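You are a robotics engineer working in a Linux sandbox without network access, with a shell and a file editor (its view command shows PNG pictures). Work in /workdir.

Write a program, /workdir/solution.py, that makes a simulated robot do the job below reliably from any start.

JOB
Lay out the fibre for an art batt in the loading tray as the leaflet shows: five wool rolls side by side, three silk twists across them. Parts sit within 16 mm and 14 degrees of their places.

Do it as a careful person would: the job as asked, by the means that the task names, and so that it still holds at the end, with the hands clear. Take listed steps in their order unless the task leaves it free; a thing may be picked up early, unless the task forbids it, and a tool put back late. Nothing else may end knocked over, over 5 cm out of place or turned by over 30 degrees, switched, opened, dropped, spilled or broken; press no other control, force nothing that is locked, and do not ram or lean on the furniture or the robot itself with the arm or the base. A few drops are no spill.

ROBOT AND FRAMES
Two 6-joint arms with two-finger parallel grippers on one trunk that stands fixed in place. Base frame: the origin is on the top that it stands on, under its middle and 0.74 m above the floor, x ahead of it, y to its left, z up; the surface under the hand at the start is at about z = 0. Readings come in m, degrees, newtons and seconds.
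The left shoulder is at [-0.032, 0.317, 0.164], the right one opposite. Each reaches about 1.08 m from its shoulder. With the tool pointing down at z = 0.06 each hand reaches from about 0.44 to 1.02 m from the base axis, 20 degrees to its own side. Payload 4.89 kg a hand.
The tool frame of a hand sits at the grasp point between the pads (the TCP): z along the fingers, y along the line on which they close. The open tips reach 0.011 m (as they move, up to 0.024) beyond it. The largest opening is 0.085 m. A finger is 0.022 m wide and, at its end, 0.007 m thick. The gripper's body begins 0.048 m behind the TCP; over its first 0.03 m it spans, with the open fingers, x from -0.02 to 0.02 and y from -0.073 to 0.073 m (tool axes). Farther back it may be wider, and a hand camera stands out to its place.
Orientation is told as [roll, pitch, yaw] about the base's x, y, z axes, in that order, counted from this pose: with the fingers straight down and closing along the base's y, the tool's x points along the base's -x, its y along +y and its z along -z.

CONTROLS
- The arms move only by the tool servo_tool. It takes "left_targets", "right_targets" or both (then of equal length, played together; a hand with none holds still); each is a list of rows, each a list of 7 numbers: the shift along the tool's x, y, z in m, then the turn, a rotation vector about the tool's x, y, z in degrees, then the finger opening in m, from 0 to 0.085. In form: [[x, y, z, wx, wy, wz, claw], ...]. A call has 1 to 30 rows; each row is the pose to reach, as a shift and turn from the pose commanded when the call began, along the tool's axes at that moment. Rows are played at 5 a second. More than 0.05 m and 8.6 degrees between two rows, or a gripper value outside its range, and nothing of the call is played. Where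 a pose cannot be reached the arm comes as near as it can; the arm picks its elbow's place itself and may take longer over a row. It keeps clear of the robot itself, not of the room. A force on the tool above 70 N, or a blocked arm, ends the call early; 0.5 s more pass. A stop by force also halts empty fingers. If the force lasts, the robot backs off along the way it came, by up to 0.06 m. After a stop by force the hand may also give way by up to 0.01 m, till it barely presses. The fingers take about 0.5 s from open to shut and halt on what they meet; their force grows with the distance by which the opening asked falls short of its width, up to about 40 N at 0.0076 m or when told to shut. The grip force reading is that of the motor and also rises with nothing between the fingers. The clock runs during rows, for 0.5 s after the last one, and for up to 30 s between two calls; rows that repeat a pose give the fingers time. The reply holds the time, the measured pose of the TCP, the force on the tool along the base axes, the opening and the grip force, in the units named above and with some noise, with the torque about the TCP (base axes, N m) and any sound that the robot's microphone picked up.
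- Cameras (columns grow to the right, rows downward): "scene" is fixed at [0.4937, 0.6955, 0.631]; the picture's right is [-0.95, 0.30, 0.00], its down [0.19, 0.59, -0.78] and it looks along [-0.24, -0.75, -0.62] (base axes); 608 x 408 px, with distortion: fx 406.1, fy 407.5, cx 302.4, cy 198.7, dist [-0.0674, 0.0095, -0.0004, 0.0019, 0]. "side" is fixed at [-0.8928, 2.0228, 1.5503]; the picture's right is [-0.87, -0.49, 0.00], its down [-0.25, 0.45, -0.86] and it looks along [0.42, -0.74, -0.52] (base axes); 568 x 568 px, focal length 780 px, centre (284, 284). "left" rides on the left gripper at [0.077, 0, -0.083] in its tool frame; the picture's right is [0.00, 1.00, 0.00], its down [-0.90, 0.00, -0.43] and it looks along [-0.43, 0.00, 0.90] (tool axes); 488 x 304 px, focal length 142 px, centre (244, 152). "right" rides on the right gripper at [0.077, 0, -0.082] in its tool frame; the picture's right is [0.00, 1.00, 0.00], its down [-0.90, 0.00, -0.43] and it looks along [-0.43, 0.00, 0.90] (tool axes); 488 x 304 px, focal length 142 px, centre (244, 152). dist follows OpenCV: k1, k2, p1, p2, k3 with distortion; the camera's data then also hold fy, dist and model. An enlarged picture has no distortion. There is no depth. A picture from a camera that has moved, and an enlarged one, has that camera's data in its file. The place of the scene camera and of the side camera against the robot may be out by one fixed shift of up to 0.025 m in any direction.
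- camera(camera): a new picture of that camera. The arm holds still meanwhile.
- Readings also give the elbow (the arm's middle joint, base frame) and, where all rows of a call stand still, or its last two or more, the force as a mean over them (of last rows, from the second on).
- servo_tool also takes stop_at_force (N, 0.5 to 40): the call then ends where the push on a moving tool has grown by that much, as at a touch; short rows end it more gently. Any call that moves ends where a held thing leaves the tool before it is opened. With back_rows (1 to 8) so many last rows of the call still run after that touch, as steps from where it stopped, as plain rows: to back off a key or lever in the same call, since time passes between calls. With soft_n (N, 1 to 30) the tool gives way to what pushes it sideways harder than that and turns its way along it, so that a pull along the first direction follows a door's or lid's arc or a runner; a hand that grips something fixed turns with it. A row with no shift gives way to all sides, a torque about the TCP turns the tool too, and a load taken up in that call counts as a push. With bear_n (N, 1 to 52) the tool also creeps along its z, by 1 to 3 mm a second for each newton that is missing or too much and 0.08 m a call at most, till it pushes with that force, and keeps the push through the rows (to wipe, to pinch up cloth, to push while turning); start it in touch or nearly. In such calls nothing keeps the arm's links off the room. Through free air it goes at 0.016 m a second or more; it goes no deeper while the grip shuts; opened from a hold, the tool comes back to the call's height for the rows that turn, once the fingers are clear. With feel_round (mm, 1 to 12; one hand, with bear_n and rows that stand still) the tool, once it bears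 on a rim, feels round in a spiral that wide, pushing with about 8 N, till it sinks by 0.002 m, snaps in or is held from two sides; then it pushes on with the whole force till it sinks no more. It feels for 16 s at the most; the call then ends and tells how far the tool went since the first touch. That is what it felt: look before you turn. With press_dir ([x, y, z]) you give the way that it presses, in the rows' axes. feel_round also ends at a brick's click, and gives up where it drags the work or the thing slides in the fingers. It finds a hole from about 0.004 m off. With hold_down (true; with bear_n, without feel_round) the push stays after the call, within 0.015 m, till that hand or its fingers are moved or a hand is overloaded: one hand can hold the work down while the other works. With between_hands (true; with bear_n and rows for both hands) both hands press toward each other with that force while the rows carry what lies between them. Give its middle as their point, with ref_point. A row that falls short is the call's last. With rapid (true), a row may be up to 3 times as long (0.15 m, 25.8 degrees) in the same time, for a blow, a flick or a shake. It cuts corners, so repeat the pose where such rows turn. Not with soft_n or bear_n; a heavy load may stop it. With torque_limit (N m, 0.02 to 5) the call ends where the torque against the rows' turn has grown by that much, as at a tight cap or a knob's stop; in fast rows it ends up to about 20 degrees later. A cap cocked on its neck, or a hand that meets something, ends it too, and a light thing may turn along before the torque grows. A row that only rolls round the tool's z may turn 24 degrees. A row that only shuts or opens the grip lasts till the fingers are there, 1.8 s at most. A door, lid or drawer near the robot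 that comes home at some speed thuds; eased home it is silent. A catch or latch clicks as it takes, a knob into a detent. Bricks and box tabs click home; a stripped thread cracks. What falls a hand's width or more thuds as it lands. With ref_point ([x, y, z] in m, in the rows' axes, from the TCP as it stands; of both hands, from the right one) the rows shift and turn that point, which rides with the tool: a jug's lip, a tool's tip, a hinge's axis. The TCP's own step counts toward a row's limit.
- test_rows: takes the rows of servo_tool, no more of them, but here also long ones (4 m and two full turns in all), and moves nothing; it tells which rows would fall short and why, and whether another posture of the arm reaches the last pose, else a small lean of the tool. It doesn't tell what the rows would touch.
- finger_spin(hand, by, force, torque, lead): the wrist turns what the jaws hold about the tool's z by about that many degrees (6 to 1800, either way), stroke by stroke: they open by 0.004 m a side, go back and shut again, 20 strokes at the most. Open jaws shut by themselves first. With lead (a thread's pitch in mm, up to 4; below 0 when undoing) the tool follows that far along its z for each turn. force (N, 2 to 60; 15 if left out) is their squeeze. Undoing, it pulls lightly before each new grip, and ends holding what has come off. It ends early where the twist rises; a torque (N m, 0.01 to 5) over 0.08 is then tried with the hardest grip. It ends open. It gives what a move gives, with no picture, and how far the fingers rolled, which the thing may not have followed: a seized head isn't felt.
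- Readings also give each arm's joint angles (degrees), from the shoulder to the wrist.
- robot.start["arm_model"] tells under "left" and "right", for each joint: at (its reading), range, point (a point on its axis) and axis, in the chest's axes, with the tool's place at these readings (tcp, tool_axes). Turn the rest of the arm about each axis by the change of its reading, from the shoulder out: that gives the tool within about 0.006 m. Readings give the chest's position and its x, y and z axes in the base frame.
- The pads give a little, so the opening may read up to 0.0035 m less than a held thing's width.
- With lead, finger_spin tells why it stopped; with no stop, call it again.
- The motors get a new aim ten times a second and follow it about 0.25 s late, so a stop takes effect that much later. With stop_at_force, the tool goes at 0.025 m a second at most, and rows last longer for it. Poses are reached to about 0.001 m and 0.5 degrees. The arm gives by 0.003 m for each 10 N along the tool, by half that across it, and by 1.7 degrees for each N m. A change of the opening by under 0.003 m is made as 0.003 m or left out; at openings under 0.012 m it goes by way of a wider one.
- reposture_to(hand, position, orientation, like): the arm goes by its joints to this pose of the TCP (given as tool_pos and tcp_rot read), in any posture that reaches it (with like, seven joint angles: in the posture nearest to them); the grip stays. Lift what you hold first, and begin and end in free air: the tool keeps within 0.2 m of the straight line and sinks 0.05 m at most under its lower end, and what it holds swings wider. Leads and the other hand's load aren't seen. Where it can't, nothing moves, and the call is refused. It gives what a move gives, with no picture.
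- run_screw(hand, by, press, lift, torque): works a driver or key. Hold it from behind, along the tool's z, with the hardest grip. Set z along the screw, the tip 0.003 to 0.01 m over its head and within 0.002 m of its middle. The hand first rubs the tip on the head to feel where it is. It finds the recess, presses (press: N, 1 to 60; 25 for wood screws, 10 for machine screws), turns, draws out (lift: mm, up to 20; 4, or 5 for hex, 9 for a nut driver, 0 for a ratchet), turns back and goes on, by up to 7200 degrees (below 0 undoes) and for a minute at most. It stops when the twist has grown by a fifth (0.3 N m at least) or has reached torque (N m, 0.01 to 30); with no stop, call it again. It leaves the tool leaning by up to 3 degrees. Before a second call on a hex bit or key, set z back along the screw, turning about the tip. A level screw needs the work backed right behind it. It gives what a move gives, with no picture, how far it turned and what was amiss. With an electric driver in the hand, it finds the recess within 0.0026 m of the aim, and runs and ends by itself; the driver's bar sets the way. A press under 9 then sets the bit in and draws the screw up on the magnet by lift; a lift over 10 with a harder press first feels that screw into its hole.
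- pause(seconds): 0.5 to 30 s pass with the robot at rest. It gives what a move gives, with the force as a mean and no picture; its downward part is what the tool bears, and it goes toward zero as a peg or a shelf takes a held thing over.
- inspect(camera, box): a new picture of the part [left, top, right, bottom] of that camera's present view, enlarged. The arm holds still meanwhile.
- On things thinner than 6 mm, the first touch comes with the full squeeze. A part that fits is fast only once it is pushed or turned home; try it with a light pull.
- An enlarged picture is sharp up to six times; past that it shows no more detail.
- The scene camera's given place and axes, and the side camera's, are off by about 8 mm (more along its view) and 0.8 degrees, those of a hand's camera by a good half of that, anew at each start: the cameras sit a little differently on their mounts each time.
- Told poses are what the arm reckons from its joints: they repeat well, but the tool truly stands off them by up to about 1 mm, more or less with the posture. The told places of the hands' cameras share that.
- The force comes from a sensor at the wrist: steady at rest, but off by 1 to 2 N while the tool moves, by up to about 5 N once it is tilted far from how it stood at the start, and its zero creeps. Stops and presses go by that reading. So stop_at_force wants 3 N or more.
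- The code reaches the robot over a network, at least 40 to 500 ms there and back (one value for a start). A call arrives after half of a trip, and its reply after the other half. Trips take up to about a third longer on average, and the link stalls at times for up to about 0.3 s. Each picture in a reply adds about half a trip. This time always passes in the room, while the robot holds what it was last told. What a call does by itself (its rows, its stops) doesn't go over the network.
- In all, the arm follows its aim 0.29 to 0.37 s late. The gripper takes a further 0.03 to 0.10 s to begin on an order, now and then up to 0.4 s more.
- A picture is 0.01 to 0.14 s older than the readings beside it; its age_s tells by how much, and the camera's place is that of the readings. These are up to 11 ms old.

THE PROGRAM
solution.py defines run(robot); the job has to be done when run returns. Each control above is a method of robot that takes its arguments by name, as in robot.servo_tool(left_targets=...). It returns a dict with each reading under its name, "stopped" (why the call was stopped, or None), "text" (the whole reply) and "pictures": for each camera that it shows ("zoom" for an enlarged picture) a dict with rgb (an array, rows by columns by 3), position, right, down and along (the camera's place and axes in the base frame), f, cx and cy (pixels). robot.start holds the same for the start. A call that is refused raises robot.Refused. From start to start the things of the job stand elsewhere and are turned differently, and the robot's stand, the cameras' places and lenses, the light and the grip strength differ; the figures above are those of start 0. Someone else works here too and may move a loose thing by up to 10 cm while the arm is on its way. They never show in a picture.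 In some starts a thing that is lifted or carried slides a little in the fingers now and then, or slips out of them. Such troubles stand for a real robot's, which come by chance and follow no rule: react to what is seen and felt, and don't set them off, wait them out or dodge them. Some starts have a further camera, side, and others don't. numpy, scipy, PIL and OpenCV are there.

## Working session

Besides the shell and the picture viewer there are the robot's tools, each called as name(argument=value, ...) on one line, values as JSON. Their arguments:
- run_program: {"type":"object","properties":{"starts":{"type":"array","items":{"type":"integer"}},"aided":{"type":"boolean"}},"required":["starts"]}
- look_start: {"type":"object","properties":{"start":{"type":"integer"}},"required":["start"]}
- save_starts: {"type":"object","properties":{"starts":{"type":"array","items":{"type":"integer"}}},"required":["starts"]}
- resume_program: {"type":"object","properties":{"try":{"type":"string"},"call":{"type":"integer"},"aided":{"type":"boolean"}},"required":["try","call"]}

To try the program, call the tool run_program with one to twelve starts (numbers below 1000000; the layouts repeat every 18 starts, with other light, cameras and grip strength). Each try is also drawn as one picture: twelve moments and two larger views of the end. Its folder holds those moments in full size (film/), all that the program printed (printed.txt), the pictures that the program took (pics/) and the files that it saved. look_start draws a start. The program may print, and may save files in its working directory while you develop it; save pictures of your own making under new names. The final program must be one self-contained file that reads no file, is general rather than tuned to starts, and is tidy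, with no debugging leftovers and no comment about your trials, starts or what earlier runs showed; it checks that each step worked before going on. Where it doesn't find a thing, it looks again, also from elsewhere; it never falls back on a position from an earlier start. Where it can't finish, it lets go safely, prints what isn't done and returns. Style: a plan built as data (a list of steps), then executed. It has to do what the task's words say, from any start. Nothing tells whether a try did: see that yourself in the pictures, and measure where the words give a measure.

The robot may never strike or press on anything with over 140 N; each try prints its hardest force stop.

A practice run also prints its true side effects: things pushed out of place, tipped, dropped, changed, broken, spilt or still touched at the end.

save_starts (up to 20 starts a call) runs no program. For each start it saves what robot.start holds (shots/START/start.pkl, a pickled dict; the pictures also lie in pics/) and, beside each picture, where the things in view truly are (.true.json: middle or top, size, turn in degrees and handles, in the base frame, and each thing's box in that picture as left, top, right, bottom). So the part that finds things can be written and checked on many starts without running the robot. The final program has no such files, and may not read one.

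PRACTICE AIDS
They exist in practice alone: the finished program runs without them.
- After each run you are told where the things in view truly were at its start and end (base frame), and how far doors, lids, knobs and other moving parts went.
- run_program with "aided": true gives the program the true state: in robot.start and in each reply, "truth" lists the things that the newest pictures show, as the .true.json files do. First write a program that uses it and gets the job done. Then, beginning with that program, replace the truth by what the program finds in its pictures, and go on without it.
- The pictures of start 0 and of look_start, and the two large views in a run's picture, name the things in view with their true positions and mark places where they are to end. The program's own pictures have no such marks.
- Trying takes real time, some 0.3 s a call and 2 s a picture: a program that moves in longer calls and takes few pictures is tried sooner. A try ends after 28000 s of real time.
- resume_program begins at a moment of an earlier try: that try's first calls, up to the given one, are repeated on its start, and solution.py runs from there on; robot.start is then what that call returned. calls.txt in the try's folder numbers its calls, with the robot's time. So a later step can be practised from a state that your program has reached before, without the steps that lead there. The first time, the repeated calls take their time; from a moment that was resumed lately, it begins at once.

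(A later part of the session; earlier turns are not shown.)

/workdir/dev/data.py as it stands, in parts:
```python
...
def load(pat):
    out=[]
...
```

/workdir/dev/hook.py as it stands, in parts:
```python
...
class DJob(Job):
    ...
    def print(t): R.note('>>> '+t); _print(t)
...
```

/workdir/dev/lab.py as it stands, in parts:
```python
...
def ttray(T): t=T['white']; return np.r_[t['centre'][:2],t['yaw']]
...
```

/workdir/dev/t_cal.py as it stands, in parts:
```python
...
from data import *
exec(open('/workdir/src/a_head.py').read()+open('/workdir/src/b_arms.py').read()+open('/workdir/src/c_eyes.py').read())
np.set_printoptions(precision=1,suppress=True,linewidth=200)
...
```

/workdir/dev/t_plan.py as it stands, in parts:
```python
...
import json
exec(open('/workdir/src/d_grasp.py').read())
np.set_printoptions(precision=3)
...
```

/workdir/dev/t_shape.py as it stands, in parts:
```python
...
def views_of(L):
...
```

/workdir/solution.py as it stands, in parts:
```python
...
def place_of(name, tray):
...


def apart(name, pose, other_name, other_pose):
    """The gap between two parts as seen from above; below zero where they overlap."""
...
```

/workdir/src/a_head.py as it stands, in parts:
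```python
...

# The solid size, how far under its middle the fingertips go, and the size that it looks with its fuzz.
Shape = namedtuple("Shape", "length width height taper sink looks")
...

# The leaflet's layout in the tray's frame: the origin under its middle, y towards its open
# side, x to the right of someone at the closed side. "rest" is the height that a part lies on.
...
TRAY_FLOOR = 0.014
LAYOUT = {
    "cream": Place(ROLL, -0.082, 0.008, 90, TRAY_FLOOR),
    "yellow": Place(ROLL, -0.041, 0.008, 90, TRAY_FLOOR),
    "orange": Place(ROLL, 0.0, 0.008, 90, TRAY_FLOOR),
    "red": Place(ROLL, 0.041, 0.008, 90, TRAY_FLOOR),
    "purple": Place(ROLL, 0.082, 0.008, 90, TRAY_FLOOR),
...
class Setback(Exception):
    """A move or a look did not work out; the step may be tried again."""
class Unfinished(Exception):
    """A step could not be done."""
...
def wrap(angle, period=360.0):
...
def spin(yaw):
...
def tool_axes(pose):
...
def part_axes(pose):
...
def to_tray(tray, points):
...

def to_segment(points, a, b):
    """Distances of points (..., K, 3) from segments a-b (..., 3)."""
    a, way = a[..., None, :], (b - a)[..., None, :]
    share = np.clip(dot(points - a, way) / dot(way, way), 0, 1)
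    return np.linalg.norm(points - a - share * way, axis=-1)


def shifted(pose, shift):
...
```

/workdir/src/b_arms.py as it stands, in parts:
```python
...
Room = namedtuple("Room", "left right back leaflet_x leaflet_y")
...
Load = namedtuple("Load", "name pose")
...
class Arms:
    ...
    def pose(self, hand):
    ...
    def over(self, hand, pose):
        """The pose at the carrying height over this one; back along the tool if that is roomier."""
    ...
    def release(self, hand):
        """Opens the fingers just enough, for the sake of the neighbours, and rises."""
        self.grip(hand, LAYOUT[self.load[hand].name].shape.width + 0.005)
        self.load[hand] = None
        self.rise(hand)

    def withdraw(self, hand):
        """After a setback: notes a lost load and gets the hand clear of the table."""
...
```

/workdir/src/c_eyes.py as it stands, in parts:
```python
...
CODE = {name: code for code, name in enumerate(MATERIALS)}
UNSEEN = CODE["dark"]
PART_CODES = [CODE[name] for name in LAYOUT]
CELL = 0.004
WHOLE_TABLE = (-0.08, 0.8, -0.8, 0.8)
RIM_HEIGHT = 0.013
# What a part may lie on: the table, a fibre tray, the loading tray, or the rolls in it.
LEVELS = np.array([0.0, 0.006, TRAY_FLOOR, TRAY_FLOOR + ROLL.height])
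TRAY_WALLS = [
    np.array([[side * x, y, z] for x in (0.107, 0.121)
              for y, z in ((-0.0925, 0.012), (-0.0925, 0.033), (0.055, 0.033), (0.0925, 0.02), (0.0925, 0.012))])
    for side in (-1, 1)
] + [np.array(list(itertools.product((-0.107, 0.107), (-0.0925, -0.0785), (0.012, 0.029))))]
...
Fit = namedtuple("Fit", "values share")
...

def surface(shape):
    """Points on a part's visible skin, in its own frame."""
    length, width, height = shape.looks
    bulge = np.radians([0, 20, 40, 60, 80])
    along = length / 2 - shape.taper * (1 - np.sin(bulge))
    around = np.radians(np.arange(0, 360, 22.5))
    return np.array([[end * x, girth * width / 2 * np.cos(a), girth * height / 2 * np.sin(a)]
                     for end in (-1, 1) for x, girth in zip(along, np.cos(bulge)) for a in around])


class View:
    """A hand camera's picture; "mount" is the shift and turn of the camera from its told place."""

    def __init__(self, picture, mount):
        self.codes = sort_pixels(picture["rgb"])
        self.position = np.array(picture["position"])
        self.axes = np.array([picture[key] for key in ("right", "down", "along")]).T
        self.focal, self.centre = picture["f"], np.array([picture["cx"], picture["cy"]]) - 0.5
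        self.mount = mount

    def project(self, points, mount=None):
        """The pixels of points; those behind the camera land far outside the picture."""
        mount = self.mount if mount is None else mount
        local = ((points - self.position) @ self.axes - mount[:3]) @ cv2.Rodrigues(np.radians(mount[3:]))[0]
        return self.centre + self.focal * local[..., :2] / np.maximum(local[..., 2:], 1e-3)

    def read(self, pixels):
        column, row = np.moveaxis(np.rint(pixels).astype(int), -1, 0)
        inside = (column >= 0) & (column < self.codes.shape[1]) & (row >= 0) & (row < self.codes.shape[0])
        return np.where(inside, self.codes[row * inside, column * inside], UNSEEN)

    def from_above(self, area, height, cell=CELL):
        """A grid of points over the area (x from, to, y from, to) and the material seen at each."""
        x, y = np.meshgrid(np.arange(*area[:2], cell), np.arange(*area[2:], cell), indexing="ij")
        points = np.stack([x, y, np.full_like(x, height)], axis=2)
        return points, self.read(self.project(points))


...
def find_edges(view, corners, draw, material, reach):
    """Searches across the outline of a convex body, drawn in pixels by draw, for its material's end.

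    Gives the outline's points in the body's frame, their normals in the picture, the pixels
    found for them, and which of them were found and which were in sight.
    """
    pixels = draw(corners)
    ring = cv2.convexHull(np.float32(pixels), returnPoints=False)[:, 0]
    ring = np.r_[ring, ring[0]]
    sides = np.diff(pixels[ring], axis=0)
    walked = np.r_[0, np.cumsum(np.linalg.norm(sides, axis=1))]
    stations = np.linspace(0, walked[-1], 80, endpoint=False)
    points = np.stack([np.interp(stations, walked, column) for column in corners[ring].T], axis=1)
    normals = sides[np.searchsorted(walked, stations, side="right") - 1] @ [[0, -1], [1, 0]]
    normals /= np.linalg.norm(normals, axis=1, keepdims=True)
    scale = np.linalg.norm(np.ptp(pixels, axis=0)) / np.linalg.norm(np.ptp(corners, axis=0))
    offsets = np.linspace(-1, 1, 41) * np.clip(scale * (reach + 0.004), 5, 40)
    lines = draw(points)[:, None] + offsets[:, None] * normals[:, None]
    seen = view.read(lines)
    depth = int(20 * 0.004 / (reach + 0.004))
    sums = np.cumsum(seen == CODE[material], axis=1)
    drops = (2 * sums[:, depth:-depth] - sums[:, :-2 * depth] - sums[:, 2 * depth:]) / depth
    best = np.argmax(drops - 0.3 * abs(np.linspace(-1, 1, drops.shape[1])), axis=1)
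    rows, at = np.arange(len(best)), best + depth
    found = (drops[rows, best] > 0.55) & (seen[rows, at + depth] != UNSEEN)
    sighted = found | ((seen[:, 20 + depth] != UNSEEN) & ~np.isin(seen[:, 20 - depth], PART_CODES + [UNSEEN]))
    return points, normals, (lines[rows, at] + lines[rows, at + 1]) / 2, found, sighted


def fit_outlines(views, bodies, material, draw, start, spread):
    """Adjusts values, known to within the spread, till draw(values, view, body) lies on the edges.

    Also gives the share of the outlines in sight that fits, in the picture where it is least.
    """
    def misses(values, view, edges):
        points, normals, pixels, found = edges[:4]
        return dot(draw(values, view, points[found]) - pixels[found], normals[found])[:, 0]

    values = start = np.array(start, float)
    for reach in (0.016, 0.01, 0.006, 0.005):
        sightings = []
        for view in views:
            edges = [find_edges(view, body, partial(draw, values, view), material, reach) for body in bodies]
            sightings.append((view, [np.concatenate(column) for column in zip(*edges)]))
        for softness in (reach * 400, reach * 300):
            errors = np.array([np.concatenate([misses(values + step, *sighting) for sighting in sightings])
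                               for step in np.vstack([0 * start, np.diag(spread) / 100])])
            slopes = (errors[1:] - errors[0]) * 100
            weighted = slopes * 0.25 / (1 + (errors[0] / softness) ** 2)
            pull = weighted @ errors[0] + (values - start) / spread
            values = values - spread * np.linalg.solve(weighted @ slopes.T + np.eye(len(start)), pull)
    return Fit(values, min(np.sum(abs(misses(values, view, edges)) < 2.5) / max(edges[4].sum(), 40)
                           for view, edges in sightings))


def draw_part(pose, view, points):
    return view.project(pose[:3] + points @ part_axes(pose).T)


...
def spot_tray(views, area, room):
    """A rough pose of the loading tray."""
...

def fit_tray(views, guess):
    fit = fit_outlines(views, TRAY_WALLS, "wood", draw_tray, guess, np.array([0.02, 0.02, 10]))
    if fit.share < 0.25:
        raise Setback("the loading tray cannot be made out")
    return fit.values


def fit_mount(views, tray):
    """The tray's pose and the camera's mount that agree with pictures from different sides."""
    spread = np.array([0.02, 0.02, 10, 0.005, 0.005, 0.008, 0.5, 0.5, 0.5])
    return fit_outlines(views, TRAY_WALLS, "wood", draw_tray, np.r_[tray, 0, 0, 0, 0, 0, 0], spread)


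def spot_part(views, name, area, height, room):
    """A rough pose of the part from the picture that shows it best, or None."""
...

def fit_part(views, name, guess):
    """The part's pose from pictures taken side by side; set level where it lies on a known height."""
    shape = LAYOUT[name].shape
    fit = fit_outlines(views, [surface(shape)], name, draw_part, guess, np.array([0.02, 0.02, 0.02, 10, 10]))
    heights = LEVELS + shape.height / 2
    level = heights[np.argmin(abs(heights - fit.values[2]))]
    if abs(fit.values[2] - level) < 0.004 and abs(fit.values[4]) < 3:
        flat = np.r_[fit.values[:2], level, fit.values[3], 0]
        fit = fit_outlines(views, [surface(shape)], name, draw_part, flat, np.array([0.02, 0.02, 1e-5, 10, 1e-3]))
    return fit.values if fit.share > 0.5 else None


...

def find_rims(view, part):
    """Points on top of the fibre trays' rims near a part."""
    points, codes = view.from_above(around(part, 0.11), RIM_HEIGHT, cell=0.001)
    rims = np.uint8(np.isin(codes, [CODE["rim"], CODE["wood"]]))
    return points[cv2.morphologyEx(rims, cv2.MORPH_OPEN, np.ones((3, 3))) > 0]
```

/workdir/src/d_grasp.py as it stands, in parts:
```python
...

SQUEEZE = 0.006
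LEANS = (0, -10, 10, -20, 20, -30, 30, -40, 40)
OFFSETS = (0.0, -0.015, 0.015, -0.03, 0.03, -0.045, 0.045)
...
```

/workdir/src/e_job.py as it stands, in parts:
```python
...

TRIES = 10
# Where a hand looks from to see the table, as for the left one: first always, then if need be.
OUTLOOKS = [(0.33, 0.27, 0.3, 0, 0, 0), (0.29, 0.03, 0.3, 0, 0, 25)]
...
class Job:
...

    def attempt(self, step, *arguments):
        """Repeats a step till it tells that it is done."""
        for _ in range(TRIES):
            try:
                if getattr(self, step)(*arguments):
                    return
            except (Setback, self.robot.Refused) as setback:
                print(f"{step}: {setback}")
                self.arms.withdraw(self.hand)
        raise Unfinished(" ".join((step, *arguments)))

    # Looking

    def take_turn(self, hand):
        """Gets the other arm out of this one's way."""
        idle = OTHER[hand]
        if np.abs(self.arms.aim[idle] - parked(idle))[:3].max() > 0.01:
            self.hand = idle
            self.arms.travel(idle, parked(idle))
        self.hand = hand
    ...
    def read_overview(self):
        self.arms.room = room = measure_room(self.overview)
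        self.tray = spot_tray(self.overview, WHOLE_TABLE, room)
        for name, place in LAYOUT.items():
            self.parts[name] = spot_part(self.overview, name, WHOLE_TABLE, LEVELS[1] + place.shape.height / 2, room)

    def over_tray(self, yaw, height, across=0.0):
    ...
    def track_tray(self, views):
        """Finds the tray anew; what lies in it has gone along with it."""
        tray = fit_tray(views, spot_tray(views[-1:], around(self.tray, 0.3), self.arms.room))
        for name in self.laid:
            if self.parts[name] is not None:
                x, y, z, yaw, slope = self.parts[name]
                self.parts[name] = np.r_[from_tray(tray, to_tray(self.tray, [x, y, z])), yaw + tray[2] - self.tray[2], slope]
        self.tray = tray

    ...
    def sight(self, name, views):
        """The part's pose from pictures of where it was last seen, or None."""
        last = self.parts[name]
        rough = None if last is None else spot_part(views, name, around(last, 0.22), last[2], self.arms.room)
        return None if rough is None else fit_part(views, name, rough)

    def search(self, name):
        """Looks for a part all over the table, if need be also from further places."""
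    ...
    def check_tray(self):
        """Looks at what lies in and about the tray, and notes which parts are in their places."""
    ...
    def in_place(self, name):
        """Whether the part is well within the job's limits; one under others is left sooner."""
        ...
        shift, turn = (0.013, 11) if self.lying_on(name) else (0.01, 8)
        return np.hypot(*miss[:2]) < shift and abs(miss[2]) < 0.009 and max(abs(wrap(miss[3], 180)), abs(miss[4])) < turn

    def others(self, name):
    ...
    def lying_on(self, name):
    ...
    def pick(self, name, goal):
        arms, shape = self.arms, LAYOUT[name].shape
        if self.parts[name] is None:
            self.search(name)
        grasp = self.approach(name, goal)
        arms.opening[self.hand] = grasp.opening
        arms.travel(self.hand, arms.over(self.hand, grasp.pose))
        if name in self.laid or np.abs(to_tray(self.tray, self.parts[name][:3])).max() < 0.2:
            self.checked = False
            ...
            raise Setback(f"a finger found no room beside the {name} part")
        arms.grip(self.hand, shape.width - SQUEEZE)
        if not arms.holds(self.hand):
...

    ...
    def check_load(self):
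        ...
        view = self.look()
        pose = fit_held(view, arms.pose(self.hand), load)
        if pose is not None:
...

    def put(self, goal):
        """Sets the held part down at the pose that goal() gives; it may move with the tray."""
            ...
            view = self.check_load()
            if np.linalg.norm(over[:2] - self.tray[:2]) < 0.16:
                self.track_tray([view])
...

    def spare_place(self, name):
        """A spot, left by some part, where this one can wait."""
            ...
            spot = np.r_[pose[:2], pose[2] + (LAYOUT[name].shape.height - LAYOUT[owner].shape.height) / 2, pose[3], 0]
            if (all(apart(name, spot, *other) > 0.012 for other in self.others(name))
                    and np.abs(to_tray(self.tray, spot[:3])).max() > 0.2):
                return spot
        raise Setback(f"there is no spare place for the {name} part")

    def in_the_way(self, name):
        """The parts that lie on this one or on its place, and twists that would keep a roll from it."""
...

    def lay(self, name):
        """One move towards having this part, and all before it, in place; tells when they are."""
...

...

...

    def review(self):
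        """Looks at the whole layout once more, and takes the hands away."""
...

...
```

View /workdir/pics/m.png

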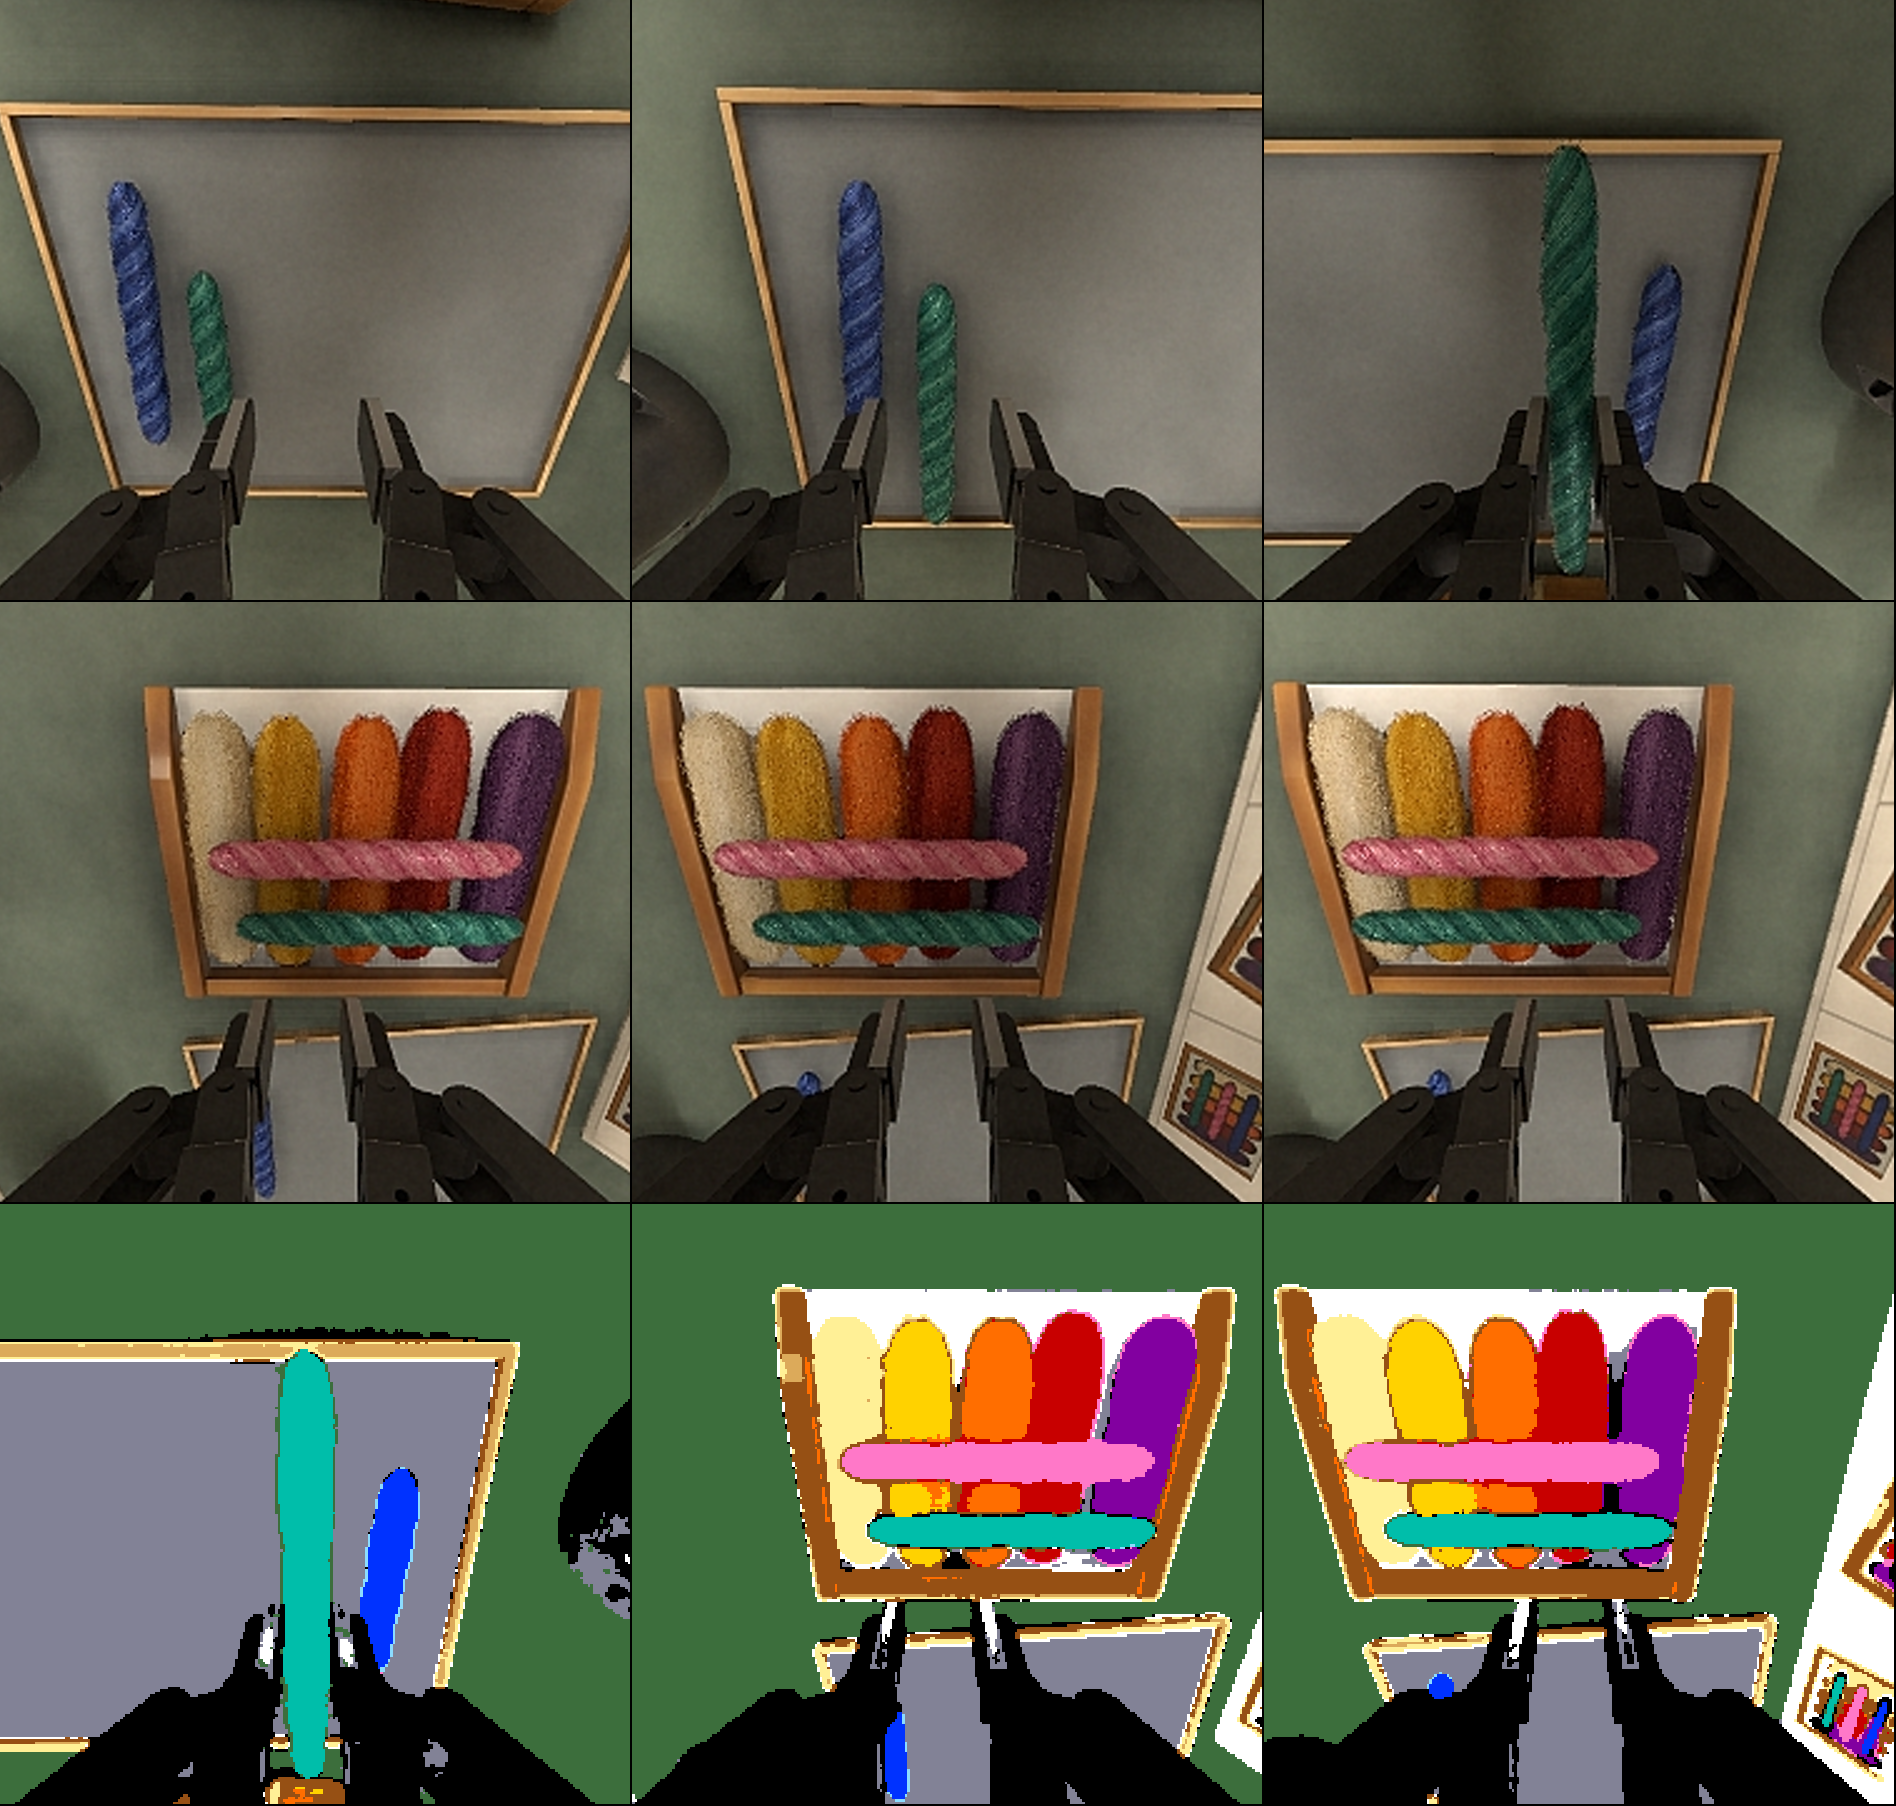

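```bash
cd /workdir && python - <<'E'
s=open('src/a_head.py').read()
a=s.index('# The solid size'); b=s.index("# The leaflet's layout")
s=s[:a]+'''# The solid size, the size that it looks with its fuzz, how far under its middle the fingertips
# go, and the opening that grips it, also where a twist rolls onto its narrow side in the fingers.
Shape = namedtuple("Shape", "length width height taper looks sink grip")
ROLL = Shape(0.139, 0.034, 0.026, taper=0.026, looks=(0.1445, 0.0365, 0.032), sink=0.003, grip=0.028)
TWIST = Shape(0.168, 0.020, 0.016, taper=0.027, looks=(0.176, 0.0223, 0.019), sink=0.005, grip=0.012)

'''+s[b:]
open('src/a_head.py','w').write(s)
s=open('src/d_grasp.py').read().replace("SQUEEZE = 0.006\n",""); open('src/d_grasp.py','w').write(s)
s=open('src/e_job.py').read().replace("shape.width - SQUEEZE","shape.grip").replace("fit_held(view, arms.pose(self.hand), load)","fit_held(view, arms.pose(self.hand), load, arms.readings[self.hand + \"_width\"])"); open('src/e_job.py','w').write(s)
s=open('src/c_eyes.py').read()
s=s.replace('''PART_CODES = [CODE[name] for name in LAYOUT]
''','''PART_CODES = [CODE[name] for name in LAYOUT]
# What may lie over a material, so that their border is no edge of its own.
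COVERS = {name: [CODE[other] for other in LAYOUT if name == "wood" or LAYOUT[other].rest > LAYOUT[name].rest]
          for name in ("wood", *LAYOUT)}
''')
s=s.replace('''    found = (drops[rows, best] > 0.55) & (seen[rows, at + depth] != UNSEEN)
    sighted = found | ((seen[:, 20 + depth] != UNSEEN) & ~np.isin(seen[:, 20 - depth], PART_CODES + [UNSEEN]))
''','''    hidden = np.isin(seen, COVERS[material] + [UNSEEN])
    found = (drops[rows, best] > 0.55) & ~hidden[rows, at + depth]
    sighted = found | ~(hidden[:, 20 + depth] | hidden[:, 20 - depth])
''').replace("PART_CODES = [CODE[name] for name in LAYOUT]\n","")
s=s.replace("max(edges[4].sum(), 40)","max(edges[4].sum(), 30)")
a=s.index('def surface'); b=s.index('class View')
s=s[:a]+'''def surface(shape, on_edge=False):
    """Points on a part's visible skin, in its own frame."""
    length, width, height = np.array(shape.looks)[[0, 2, 1] if on_edge else [0, 1, 2]]
    bulge = np.radians([0, 20, 40, 60, 80])
    along = length / 2 - shape.taper * (1 - np.sin(bulge))
    around = np.radians(np.arange(0, 360, 22.5))
    return np.array([[end * x, girth * width / 2 * np.cos(a), girth * height / 2 * np.sin(a) + 0.001]
                     for end in (-1, 1) for x, girth in zip(along, np.cos(bulge)) for a in around])


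def place_skin(values, points):
    """The values are a part's pose and by what share it looks stouter than its kind."""
    return values[:3] + points * [1 + values[5] / 6, 1 + values[5], 1 + values[5]] @ part_axes(values).T


'''+s[b:]
s=s.replace('''def draw_part(pose, view, points):
    return view.project(pose[:3] + points @ part_axes(pose).T)
''','''def draw_part(values, view, points):
    return view.project(place_skin(values, points))
''')
a=s.index('def fit_part'); b=s.index('def find_rims')
s=s[:a]+'''def fit_part(views, name, guesses):
    """The part's pose from pictures taken side by side, or None; level where it lies on a known height."""
    shape = LAYOUT[name].shape
    fit_from = partial(fit_outlines, views, [surface(shape)], name, draw_part)
    fit = max((fit_from(np.r_[guess, 0], np.array([0.02, 0.02, 0.02, 10, 10, 0.06])) for guess in guesses),
              key=lambda fit: fit.share)
    x, y, z, yaw, slope, stout = fit.values
    level = min(LEVELS + shape.height / 2, key=lambda height: abs(height - z))
    if z < level + 0.004 and (z > level - 0.004 or level < shape.height) and abs(slope) < 3:
        fit = fit_from([x, y, level, yaw, 0, stout], np.array([0.02, 0.02, 1e-5, 10, 1e-3, 0.06]))
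    return fit.values[:5] if fit.share > 0.5 else None


def fit_held(view, tool, load, width):
    """The pose of the held part in the tool's frame, or None."""
    def draw(values, view, points):
        return view.project(tool[:3] + place_skin(values, points) @ tool_axes(tool).T)

    def cover(values):
        line = share[:, None] * [shape.looks[0], 0, 0]
        return (view.read(draw(values, view, line)) == CODE[load.name]) @ np.where(abs(share) < 0.5, 1, -1)

    shape, share = LAYOUT[load.name].shape, np.linspace(-0.64, 0.64, 65)
    slides = sorted(np.arange(-0.06, 0.061, 0.005), key=abs)
    guess = max((np.r_[shifted(load.pose, part_axes(load.pose)[:, 0] * slide), 0] for slide in slides), key=cover)
    skin = surface(shape, on_edge=width < (shape.width + shape.height) / 2)
    fit = fit_outlines([view], [skin], load.name, draw, guess, np.array([0.02, 0.001, 0.001, 1, 5, 0.06]))
    return fit.values[:5] if fit.share > 0.5 else None


'''+s[b:]
open('src/c_eyes.py','w').write(s)
E
cat > dev/t_fit.py <<'E'
from lab import *
from t_shape import views_of
exec(open('/workdir/src/d_grasp.py').read())
def err(p,t): return np.r_[(p[:3]-t['centre'])@spin(t['yaw'])*1e3,wrap(p[3]-t['yaw'],180),abs(p[4])-t['tilt']]
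room=Room(.7,-.7,.7,.6,0); S={}
def add(k,e,where):
    S.setdefault(k,[]).append(np.full(5,np.nan) if e is None else e)
    if e is None or (np.abs(e)>[6,4,4,3,4]).any(): print(where,k,e)
for L in [L for p in sys.argv[1:] for L in load(p)]:
    views_of(L); i=0; L=L[:90]; n0=None
    while i<len(L)-1:
        e=L[i]; T=L[i+1]['truth']; where=(e['run'][-4:],i)
        if e['tag']=='check_load':
            ld=Load(*e['load']); r=e['read']; h=e['cam']; n=ld.name
            if L[i-1]['tag']!='check_load': n0=ld
            tool=np.r_[r[h+'_tool_pos'],Rotation.from_euler("xyz",r[h+"_tcp_rot"],degrees=True).as_euler("ZXY",degrees=True)]
            p=fit_held(e['v'],tool,n0,r[h+'_width'])
            add('held '+('roll' if LAYOUT[n].shape is ROLL else 'twist'),None if p is None else err(np.r_[tool[:3]+tool_axes(tool)@p[:3],tool[3],p[4]-tool[5]],e['truth'][n]),where)
        if e['tag'] in('approach','check_tray') and L[i+1]['tag']==e['tag']:
            V=[e['v'],L[i+1]['v']]; i+=1; h=e['cam']; tcp=np.array(L[i]['read'][h+'_tool_pos']); tr=ttray(T)
            if e['tag']=='approach': names=[min([n for n in LAYOUT if n in T],key=lambda n:np.linalg.norm(T[n]['centre']-tcp))]
            else:
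                names=[n for n in LAYOUT if np.abs(to_tray(tr,T[n]['centre'])).max()<.11]
                try: x=fit_tray(V,spot_tray(V[-1:],around(tr,.3),room)); add('tray',np.r_[((x-tr)[:2]@spin(tr[2])[:2,:2])*1e3,0,wrap(x[2]-tr[2]),0],where)
                except Setback as ex: add('tray',None,where)
            for n in names:
                t=T[n]; r=spot_part(V,n,around(t['centre'],.2),t['centre'][2]+.002,room)
                f=None if r is None else fit_outlines(V,[surface(LAYOUT[n].shape)],n,draw_part,np.r_[r,0],np.array([0.02, 0.02, 0.02, 10, 10, 0.06]))
                add(e['tag'][:3]+' raw '+('roll' if LAYOUT[n].shape is ROLL else 'twist'),None if f is None or f.share<.5 else err(f.values,t),where+(n,r is not None and err(r,t),f and round(f.share,2)))
        i+=1
for k,v in sorted(S.items()):
    v=np.array(v); print(k,len(v),'none',np.isnan(v[:,0]).sum(),'mean',np.nanmean(v,0),'sd',np.nanstd(v,0),'max',np.nanmax(abs(v),0))
E
cd dev; python t_fit.py '009_*' | tail -60
```

```text
('rt36', 20, 'yellow', array([ 0., -0.,  2., -2.,  0.]), np.float64(1.0)) che raw roll [-0.2 -0.4  1.   0.7  4.3]
('rt36', 32, 'cream', array([-0.3,  4. ,  2. , -2. ,  0. ]), np.float64(0.96)) che raw roll [-0.   0.5  5.5 -0.6  0. ]
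('rt36', 38, 'cream', array([ 0., -0.,  2., -2.,  0.]), np.float64(0.98)) che raw roll [-1.8 -0.8  5.1  0.3  0.3]
('rt36', 54, 'cream', array([-0.3,  4. ,  2. , -2. ,  0. ]), np.float64(0.94)) che raw roll [ 1.3 -0.7  4.8 -0.7  0.1]
('rt36', 54, 'orange', array([28.2, -2. ,  2. ,  4. ,  0. ]), np.float64(0.51)) che raw roll [30.9 -1.2  6.9 -1.8 11.3]
('rt36', 60, 'yellow', array([-4. , -0.3,  2. , -2. ,  0. ]), np.float64(0.97)) che raw roll [-0.4  0.6 -0.6  1.1  4.2]
('rt36', 60, 'orange', array([ 0., -0.,  2., -2.,  0.]), np.float64(0.84)) che raw roll [-0.2 -1.4  2.3 -0.3  5.2]
('rt36', 67, 'cream', array([-0.3,  4. ,  2. , -2. ,  0. ]), np.float64(0.89)) che raw roll [ 1.1 -0.5  5.2 -1.7  1.7]
('rt36', 73, 'cream', array([-0.3,  4. ,  2. , -2. ,  0. ]), np.float64(0.92)) che raw roll [-0.2  0.3  4.5 -1.   0.3]
('rt36', 77) held twist [-2.5  0.5  6.   0.2  0.5]
('rt36', 78) held twist [-1.5  0.5  6.   0.3  0.4]
('rt36', 79) held twist [-1.6  0.6  5.8  0.3  0.2]
('rt36', 87, 'yellow', array([-23.9,  -1.7,   2. ,  -2. ,   0. ]), np.float64(0.35)) che raw roll None
('rt36', 87, 'orange', array([-24.2,   2.3,   2. ,   4. ,   0. ]), np.float64(0.37)) che raw roll None
('rt36', 87, 'red', array([-27.9,  -2. ,   2. ,  -2. ,   0. ]), np.float64(0.29)) che raw roll None
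('rt37', 26, 'cream', array([ 0., -0.,  2.,  1.,  0.]), np.float64(0.99)) che raw roll [-0.9 -0.3  5.5 -0.   0.7]
('rt37', 32, 'cream', array([-3.6, -1.7,  2. ,  1. ,  0. ]), np.float64(0.99)) che raw roll [-2.3  0.1  5.7 -0.1  0.8]
('rt37', 38, 'cream', array([ 1.7, -3.6,  2. ,  1. ,  0. ]), np.float64(0.99)) che raw roll [-0.4  0.3  5.3 -0.7  1.4]
('rt37', 38, 'purple', array([ 0., -0.,  2., -1.,  0.]), np.float64(0.89)) che raw roll [1.6 0.7 2.1 1.5 4.1]
('rt38', 26, 'cream', array([ 0., -0.,  2., -3.,  0.]), np.float64(0.86)) che raw roll [ 1.5 -0.3  4.   0.2  2.4]
('rt38', 26, 'yellow', array([-0.,  0.,  2., -3.,  0.]), np.float64(1.0)) che raw roll [-1.5  0.   0.3  0.5  4.3]
('rt38', 31) held roll [-0.6 -0.5  5.  -0.6  1.6]
('rt38', 38, 'orange', array([-0.,  0.,  2., -2.,  0.]), np.float64(0.82)) che raw roll [ 1.6  0.3  2.9 -0.3  5.3]
('rt39', 32, 'orange', array([ 0.,  0.,  2., -3.,  0.]), np.float64(0.92)) che raw roll [ 1.5 -1.3  0.9 -0.7  4.3]
('rt39', 38, 'yellow', array([ 0.,  0.,  2., -2.,  0.]), np.float64(1.0)) che raw roll [ 1.9  0.2 -1.4  1.1  4.7]
('rt39', 48, 'yellow', array([ 0.,  0.,  2., -2.,  0.]), np.float64(0.96)) che raw roll [ 1.9  0.1 -1.   1.   4.2]
('rt39', 48, 'orange', array([ 0.,  0.,  2., -3.,  0.]), np.float64(0.79)) che raw roll [1.2 0.1 1.1 0.1 4.5]
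('rt39', 48, 'red', array([-0., -0.,  2., -2.,  0.]), np.float64(0.72)) che raw roll [-1.7  0.5 -1.8 -0.8  4. ]
('rt39', 48, 'purple', array([ 3.3, -4.6,  2. ,  3. ,  0. ]), np.float64(0.99)) che raw roll [ 1.8 -2.  -1.  -2.3  4.5]
('rt39', 58, 'cream', array([23.8, -3.3,  2. , -2. ,  0. ]), np.float64(0.48)) che raw roll None
('rt39', 58, 'orange', array([24.3,  0.2,  2. , -3. ,  0. ]), np.float64(0.57)) che raw roll [29.4 -4.3 15.1  0.6  2.8]
('rt39', 58, 'red', array([-0., -0.,  2., -2.,  0.]), np.float64(0.92)) che raw roll [ 1.2 -0.6 -5.3 -0.6  2.4]
('rt39', 62, 'orange', array([ 0.,  0.,  2., -3.,  0.]), np.float64(0.95)) che raw roll [-2.  -0.7  1.7 -1.1  5.7]
('rt39', 72, 'teal', array([  -0.,    0.,    2.,   -2., -180.]), np.float64(0.97)) app raw twist [  -0.9   -0.    -1.1   -0.3 -178.8]
('rt39', 74) held twist [  -0.    -0.    -0.9   -0.3 -178.2]
('rt39', 75) held twist [  -1.    -0.6   -1.     0.3 -162.1]
('rt39', 76) held twist [   0.2    0.1   -1.1   -0.4 -149.6]
('rt39', 77) held twist [  -0.1   -1.    -0.9   -0.3 -142.5]
('rt39', 78) held twist [   0.8   -0.5   -0.4   -0.2 -141.6]
('rt39', 79) held twist [   1.3   -0.9    0.4    0.6 -134.4]
('rt39', 80, 'cream', array([28.3,  0.1,  2. , -2. ,  0. ]), np.float64(0.49)) che raw roll None
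('rt39', 80, 'yellow', array([ 4. , -0.6,  2. , -2. ,  0. ]), np.float64(0.96)) che raw roll [ 0.4  2.8 -5.3  0.   1.3]
('rt39', 80, 'orange', array([24.3,  0.2,  2. , -3. ,  0. ]), np.float64(0.46)) che raw roll None
('rt39', 80, 'red', array([-0., -0.,  2., -2.,  0.]), np.float64(0.84)) che raw roll [ 0.8 -1.1 -4.3 -0.5  1.8]
('rt39', 80, 'teal', array([   4. ,   -0.6,    2. ,   -2. , -180. ]), np.float64(0.99)) che raw twist [   1.3   -0.2   -1.9    0.3 -179.4]
('rt39', 82, 'teal', array([   4. ,   -0.6,    2. ,   -2. , -180. ]), np.float64(1.0)) app raw twist [   1.8    0.4   -0.1    0.  -179.7]
('rt39', 84) held twist [   2.7    0.3    0.2    0.  -177. ]
('rt39', 85) held twist [  -0.1   -1.6   -0.3    0.1 -155.1]
('rt39', 86, 'orange', array([ 4. , -0.6,  2. , -3. ,  0. ]), np.float64(0.94)) che raw roll [-2.1 -0.9  1.9 -0.7  5.2]
('rt39', 88, 'teal', array([   0.,   -0.,    2.,   -2., -180.]), np.float64(0.95)) app raw twist [   0.4   -0.2    0.5    0.1 -178.9]
app raw roll 20 none 0 mean [ 0.6 -0.   0.3 -0.2  0.7] sd [1.  1.  0.8 0.3 0.8] max [2.5 2.2 2.2 0.7 2.7]
app raw twist 37 none 0 mean [ -0.7   0.    0.1  -0.  -14. ] sd [ 0.8  0.7  0.7  0.3 49. ] max [  2.2   1.7   1.4   0.7 179.7]
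che raw roll 125 none 6 mean [ 0.5 -0.5  1.1 -0.2  2.2] sd [4.  1.  2.6 0.7 1.6] max [30.9  4.3 15.1  2.3 11.3]
che raw twist 16 none 0 mean [ -0.5   0.1   0.2  -0.  -10.1] sd [ 1.3  0.7  0.9  0.5 43.7] max [  2.4   1.5   1.9   1.2 179.4]
held roll 40 none 0 mean [ 0.5 -0.   0.5 -0.2 -0. ] sd [0.9 0.8 1.1 0.4 1.1] max [2.1 1.9 5.  1.7 2.2]
held twist 39 none 0 mean [ -0.5   0.1   0.8   0.1 -32. ] sd [ 1.4  0.7  1.8  0.3 62.9] max [  2.7   1.8   6.    0.6 178.2]
tray 33 none 0 mean [ 1.1 -0.7  0.  -0.1  0. ] sd [0.8 0.8 0.  0.3 0. ] max [2.8 2.5 0.  0.7 0. ]
```

```bash
cd /workdir && python - <<'E'
s=open('src/c_eyes.py').read()
s=s.replace('''# What a part may lie on: the table, a fibre tray, the loading tray, or the rolls in it.
LEVELS = np.array([0.0, 0.006, TRAY_FLOOR, TRAY_FLOOR + ROLL.height])
''','''FIBRE_TRAY_FLOOR = 0.006
''')
a=s.index('def fit_part'); b=s.index('def fit_held')
s=s[:a]+'''def fit_part(views, name, guess, tray):
    """The part's pose from pictures taken side by side, or None; level where it lies on a known height."""
    shape = LAYOUT[name].shape
    fit_from = partial(fit_outlines, views, [surface(shape)], name, draw_part)
    fit = Fit(None, 0.0)
    for slide in (0, -0.025, 0.025):
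        if fit.share < 0.8:
            start = np.r_[shifted(guess, part_axes(guess)[:, 0] * slide), 0]
            fit = max(fit_from(start, np.array([0.02, 0.02, 0.02, 10, 10, 0.06])), fit, key=lambda fit: fit.share)
    x, y, z, yaw, slope, stout = fit.values
    floors = (TRAY_FLOOR, TRAY_FLOOR + ROLL.height) if near_tray(tray, fit.values, 0) else (0, FIBRE_TRAY_FLOOR)
    level = min(np.array(floors) + shape.height / 2, key=lambda height: abs(height - z))
    if abs(z - level) < 0.008 and abs(slope) < 7:
        flat = fit_from([x, y, level, yaw, 0, stout], np.array([0.02, 0.02, 1e-5, 10, 1e-3, 0.06]))
        fit = flat if flat.share > fit.share - 0.1 else fit
    return fit.values[:5] if fit.share > 0.5 and fit.values[2] > shape.height / 2 - 0.003 else None


'''+s[b:]
a=s.index('def fit_tray'); b=s.index('def fit_mount')
s=s[:a]+'''def fit_tray(views, last, room):
    """The tray's pose, where it was last or wherever near there it suits the pictures better."""
    fit_from = partial(fit_outlines, views, TRAY_WALLS, "wood", draw_tray, spread=np.array([0.02, 0.02, 10]))
    fit = fit_from(last)
    with suppress(Setback):
        moved = fit_from(spot_tray(views[-1:], around(last, 0.3), room))
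        fit = moved if moved.share > fit.share + 0.05 else fit
    if fit.share < 0.35:
        raise Setback("the loading tray cannot be made out")
    return fit.values


'''+s[b:]
open('src/c_eyes.py','w').write(s)
s=open('src/a_head.py').read()
s=s.replace('''def to_segment(''','''def near_tray(tray, point, margin):
    return np.all(abs(to_tray(tray, point[:3])[:2]) < np.array([0.121, 0.0925]) + margin)


def to_segment(''')
open('src/a_head.py','w').write(s)
s=open('src/b_arms.py').read()
s=s.replace("shape.width + 0.005)","shape.width + 0.004)")
open('src/b_arms.py','w').write(s)

s=open('src/e_job.py').read()
s=s.replace("TRIES = 10\n","MOST_SETBACKS, MOST_MOVES = 10, 24\n")
a=s.index('    def attempt'); b=s.index('    # Looking')
s=s[:a]+'''    def attempt(self, step, *arguments):
        """Repeats a step till it tells that it is done."""
        setbacks = 0
        for _ in range(MOST_MOVES):
            try:
                if getattr(self, step)(*arguments):
                    return
            except (Setback, self.robot.Refused) as setback:
                print(f"{step}: {setback}")
                self.arms.withdraw(self.hand)
                setbacks += 1
                if setbacks == MOST_SETBACKS:
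                    break
        raise Unfinished(" ".join((step, *arguments)))

'''+s[b:]
s=s.replace('''            self.parts[name] = spot_part(self.overview, name, WHOLE_TABLE, LEVELS[1] + place.shape.height / 2, room)
''','''            if name not in self.laid:
                height = FIBRE_TRAY_FLOOR + place.shape.height / 2
                self.parts[name] = spot_part(self.overview, name, WHOLE_TABLE, height, room)
''')
s=s.replace("tray = fit_tray(views, spot_tray(views[-1:], around(self.tray, 0.3), self.arms.room))","tray = fit_tray(views, self.tray, self.arms.room)")
s=s.replace("fit_part(views, name, rough)","fit_part(views, name, rough, self.tray)")
s=s.replace('''        if self.parts[name] is None:
            self.search(name)
        grasp = self.approach''','''        grasp = self.approach''')
s=s.replace("if name in self.laid or np.abs(to_tray(self.tray, self.parts[name][:3])).max() < 0.2:","if near_tray(self.tray, self.parts[name], 0.05):")
s=s.replace("if np.linalg.norm(over[:2] - self.tray[:2]) < 0.16:","if near_tray(self.tray, over, 0.03):")
s=s.replace('''            if (all(apart(name, spot, *other) > 0.012 for other in self.others(name))
                    and np.abs(to_tray(self.tray, spot[:3])).max() > 0.2):
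''','''            free = all(apart(name, spot, *other) > 0.012 for other in self.others(name))
            if free and not near_tray(self.tray, spot, 0.09):
''')
a=s.index('    def lay('); b=s.index('    def review')
s=s[:a]+'''    def next_to_move(self, name):
        """The topmost part that keeps this one from its place, or else this one."""
        blockers = self.in_the_way(name)
        while blockers:
            name = max(blockers, key=lambda other: self.parts[other][2])
            blockers = self.lying_on(name)
        return name

    def lay(self, name):
        """One move towards having this part, and all before it, in place; tells when they are."""
        load = self.arms.load[self.hand]
        if not (self.checked or load):
            self.check_tray()
        order = list(LAYOUT)
        due = next((part for part in order[:order.index(name) + 1] if part not in self.laid), None)
        if due is None and not load:
            return True
        moved = load.name if load else self.next_to_move(due)
        if not load and self.parts[moved] is None:
            self.search(moved)
            return False
        spot = None if moved == due and not self.in_the_way(due) else self.spare_place(moved)

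        def goal():
            return place_of(moved, self.tray) if spot is None else spot

        if not load:
            self.pick(moved, goal())
        self.put(goal)
        return False

'''+s[b:]
open('src/e_job.py','w').write(s)
s=open('dev/t_fit.py').read()
s=s.replace("x=fit_tray(V,spot_tray(V[-1:],around(tr,.3),room))","x=fit_tray(V,tr,room)")
a=s.index("                f=None if r is None"); b=s.index("        i+=1\nfor")
s=s[:a]+'''                f=None if r is None else fit_part(V,n,r,tr)
                add(e['tag'][:3]+' '+('roll' if LAYOUT[n].shape is ROLL else 'twist'),None if f is None else err(f,t),where+(n,))
'''+s[b:]
s=s.replace("abs(p[4])-t['tilt']]","abs(p[4])-t['tilt'] if t['tilt']<30 else 0]").replace("            add('held ","""            tr=ttray(e['truth'])
            if near_tray(tr,tool,.03):
                f=fit_outlines([e['v']],TRAY_WALLS,'wood',draw_tray,tr,np.array([.02,.02,10])); x=f.values; add('puttray',np.r_[((x-tr)[:2]@spin(tr[2])[:2,:2])*1e3,0,wrap(x[2]-tr[2]),0],where); SH.append(f.share)
            add('held """).replace("S={}","S={}; SH=[]")+"print('put share',np.percentile(SH,[0,5,25,50])*100)\n"
open('dev/t_fit.py','w').write(s)
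E
cd dev; python t_fit.py '009_*' | tail -30; cd ..; cat src/*.py dev/hook.py > solution.py
```

```text
('rt36', 77) held twist [-2.5  0.5  6.   0.2  0.5]
('rt36', 78) held twist [-1.5  0.5  6.   0.3  0.4]
('rt36', 79) held twist [-1.6  0.6  5.8  0.3  0.2]
('rt38', 31) held roll [-0.6 -0.5  5.  -0.6  1.6]
('rt39', 62, 'orange') che roll [-2.  -0.7  1.7 -1.1  5.7]
('rt39', 80, 'orange') che roll [-2.5  3.3 -4.6 -2.7  7.4]
('rt39', 86, 'orange') che roll [-2.1 -0.9  1.9 -0.7  5.2]
app roll 20 none 0 mean [ 0.6 -0.  -0.1 -0.1 -0.1] sd [0.9 1.  0.3 0.3 0.3] max [2.3 2.1 1.  0.7 1. ]
app twist 37 none 0 mean [-0.6 -0.  -0.1  0.  -0.1] sd [0.9 0.7 0.3 0.3 0.3] max [2.4 1.5 2.  0.6 2. ]
che roll 125 none 0 mean [-0.1 -0.4 -0.  -0.2  0.1] sd [1.  1.2 0.5 0.5 0.9] max [2.5 3.3 4.6 2.7 7.4]
che twist 16 none 0 mean [-0.1  0.1  0.   0.1  0. ] sd [1.8 0.7 0.  0.3 0. ] max [2.3 1.4 0.  0.6 0. ]
held roll 40 none 0 mean [ 0.5 -0.   0.5 -0.2 -0. ] sd [0.9 0.8 1.1 0.4 1.1] max [2.1 1.9 5.  1.7 2.2]
held twist 39 none 0 mean [-0.5  0.1  0.8  0.1 -0.2] sd [1.4 0.7 1.8 0.3 1.5] max [2.7 1.8 6.  0.6 3.7]
puttray 48 none 0 mean [ 1.  -0.7  0.  -0.1  0. ] sd [0.7 1.1 0.  0.4 0. ] max [2.7 3.2 0.  0.8 0. ]
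tray 33 none 0 mean [ 1.1 -0.7  0.  -0.1  0. ] sd [0.8 0.8 0.  0.3 0. ] max [2.8 2.5 0.  0.7 0. ]
put share [43.6 59.4 66.3 75. ]
```

```bash
cd /workdir && python - <<'E'
s=open('src/e_job.py').read()
s=s.replace('''        return np.hypot(*miss[:2]) < shift and abs(miss[2]) < 0.009 and max(abs(wrap(miss[3], 180)), abs(miss[4])) < turn
''','''        level = abs(miss[2]) < 0.01 and abs(miss[4]) < 11
        return level and np.hypot(*miss[:2]) < shift and abs(wrap(miss[3], 180)) < turn
''')
open('src/e_job.py','w').write(s)
E
cat src/*.py dev/hook.py > solution.py; ls runs/009_start36; head -c 600 runs/009_start36/printed.txt
```

```text
calls.txt
film
film.png
log.pkl
notes.txt
pics
printed.txt
solution.py
lay: the pink part has slipped out
lay: the pink part has slipped out
Stopped at 'lay blue'. Not in place: orange, red, teal, pink, blue.
```

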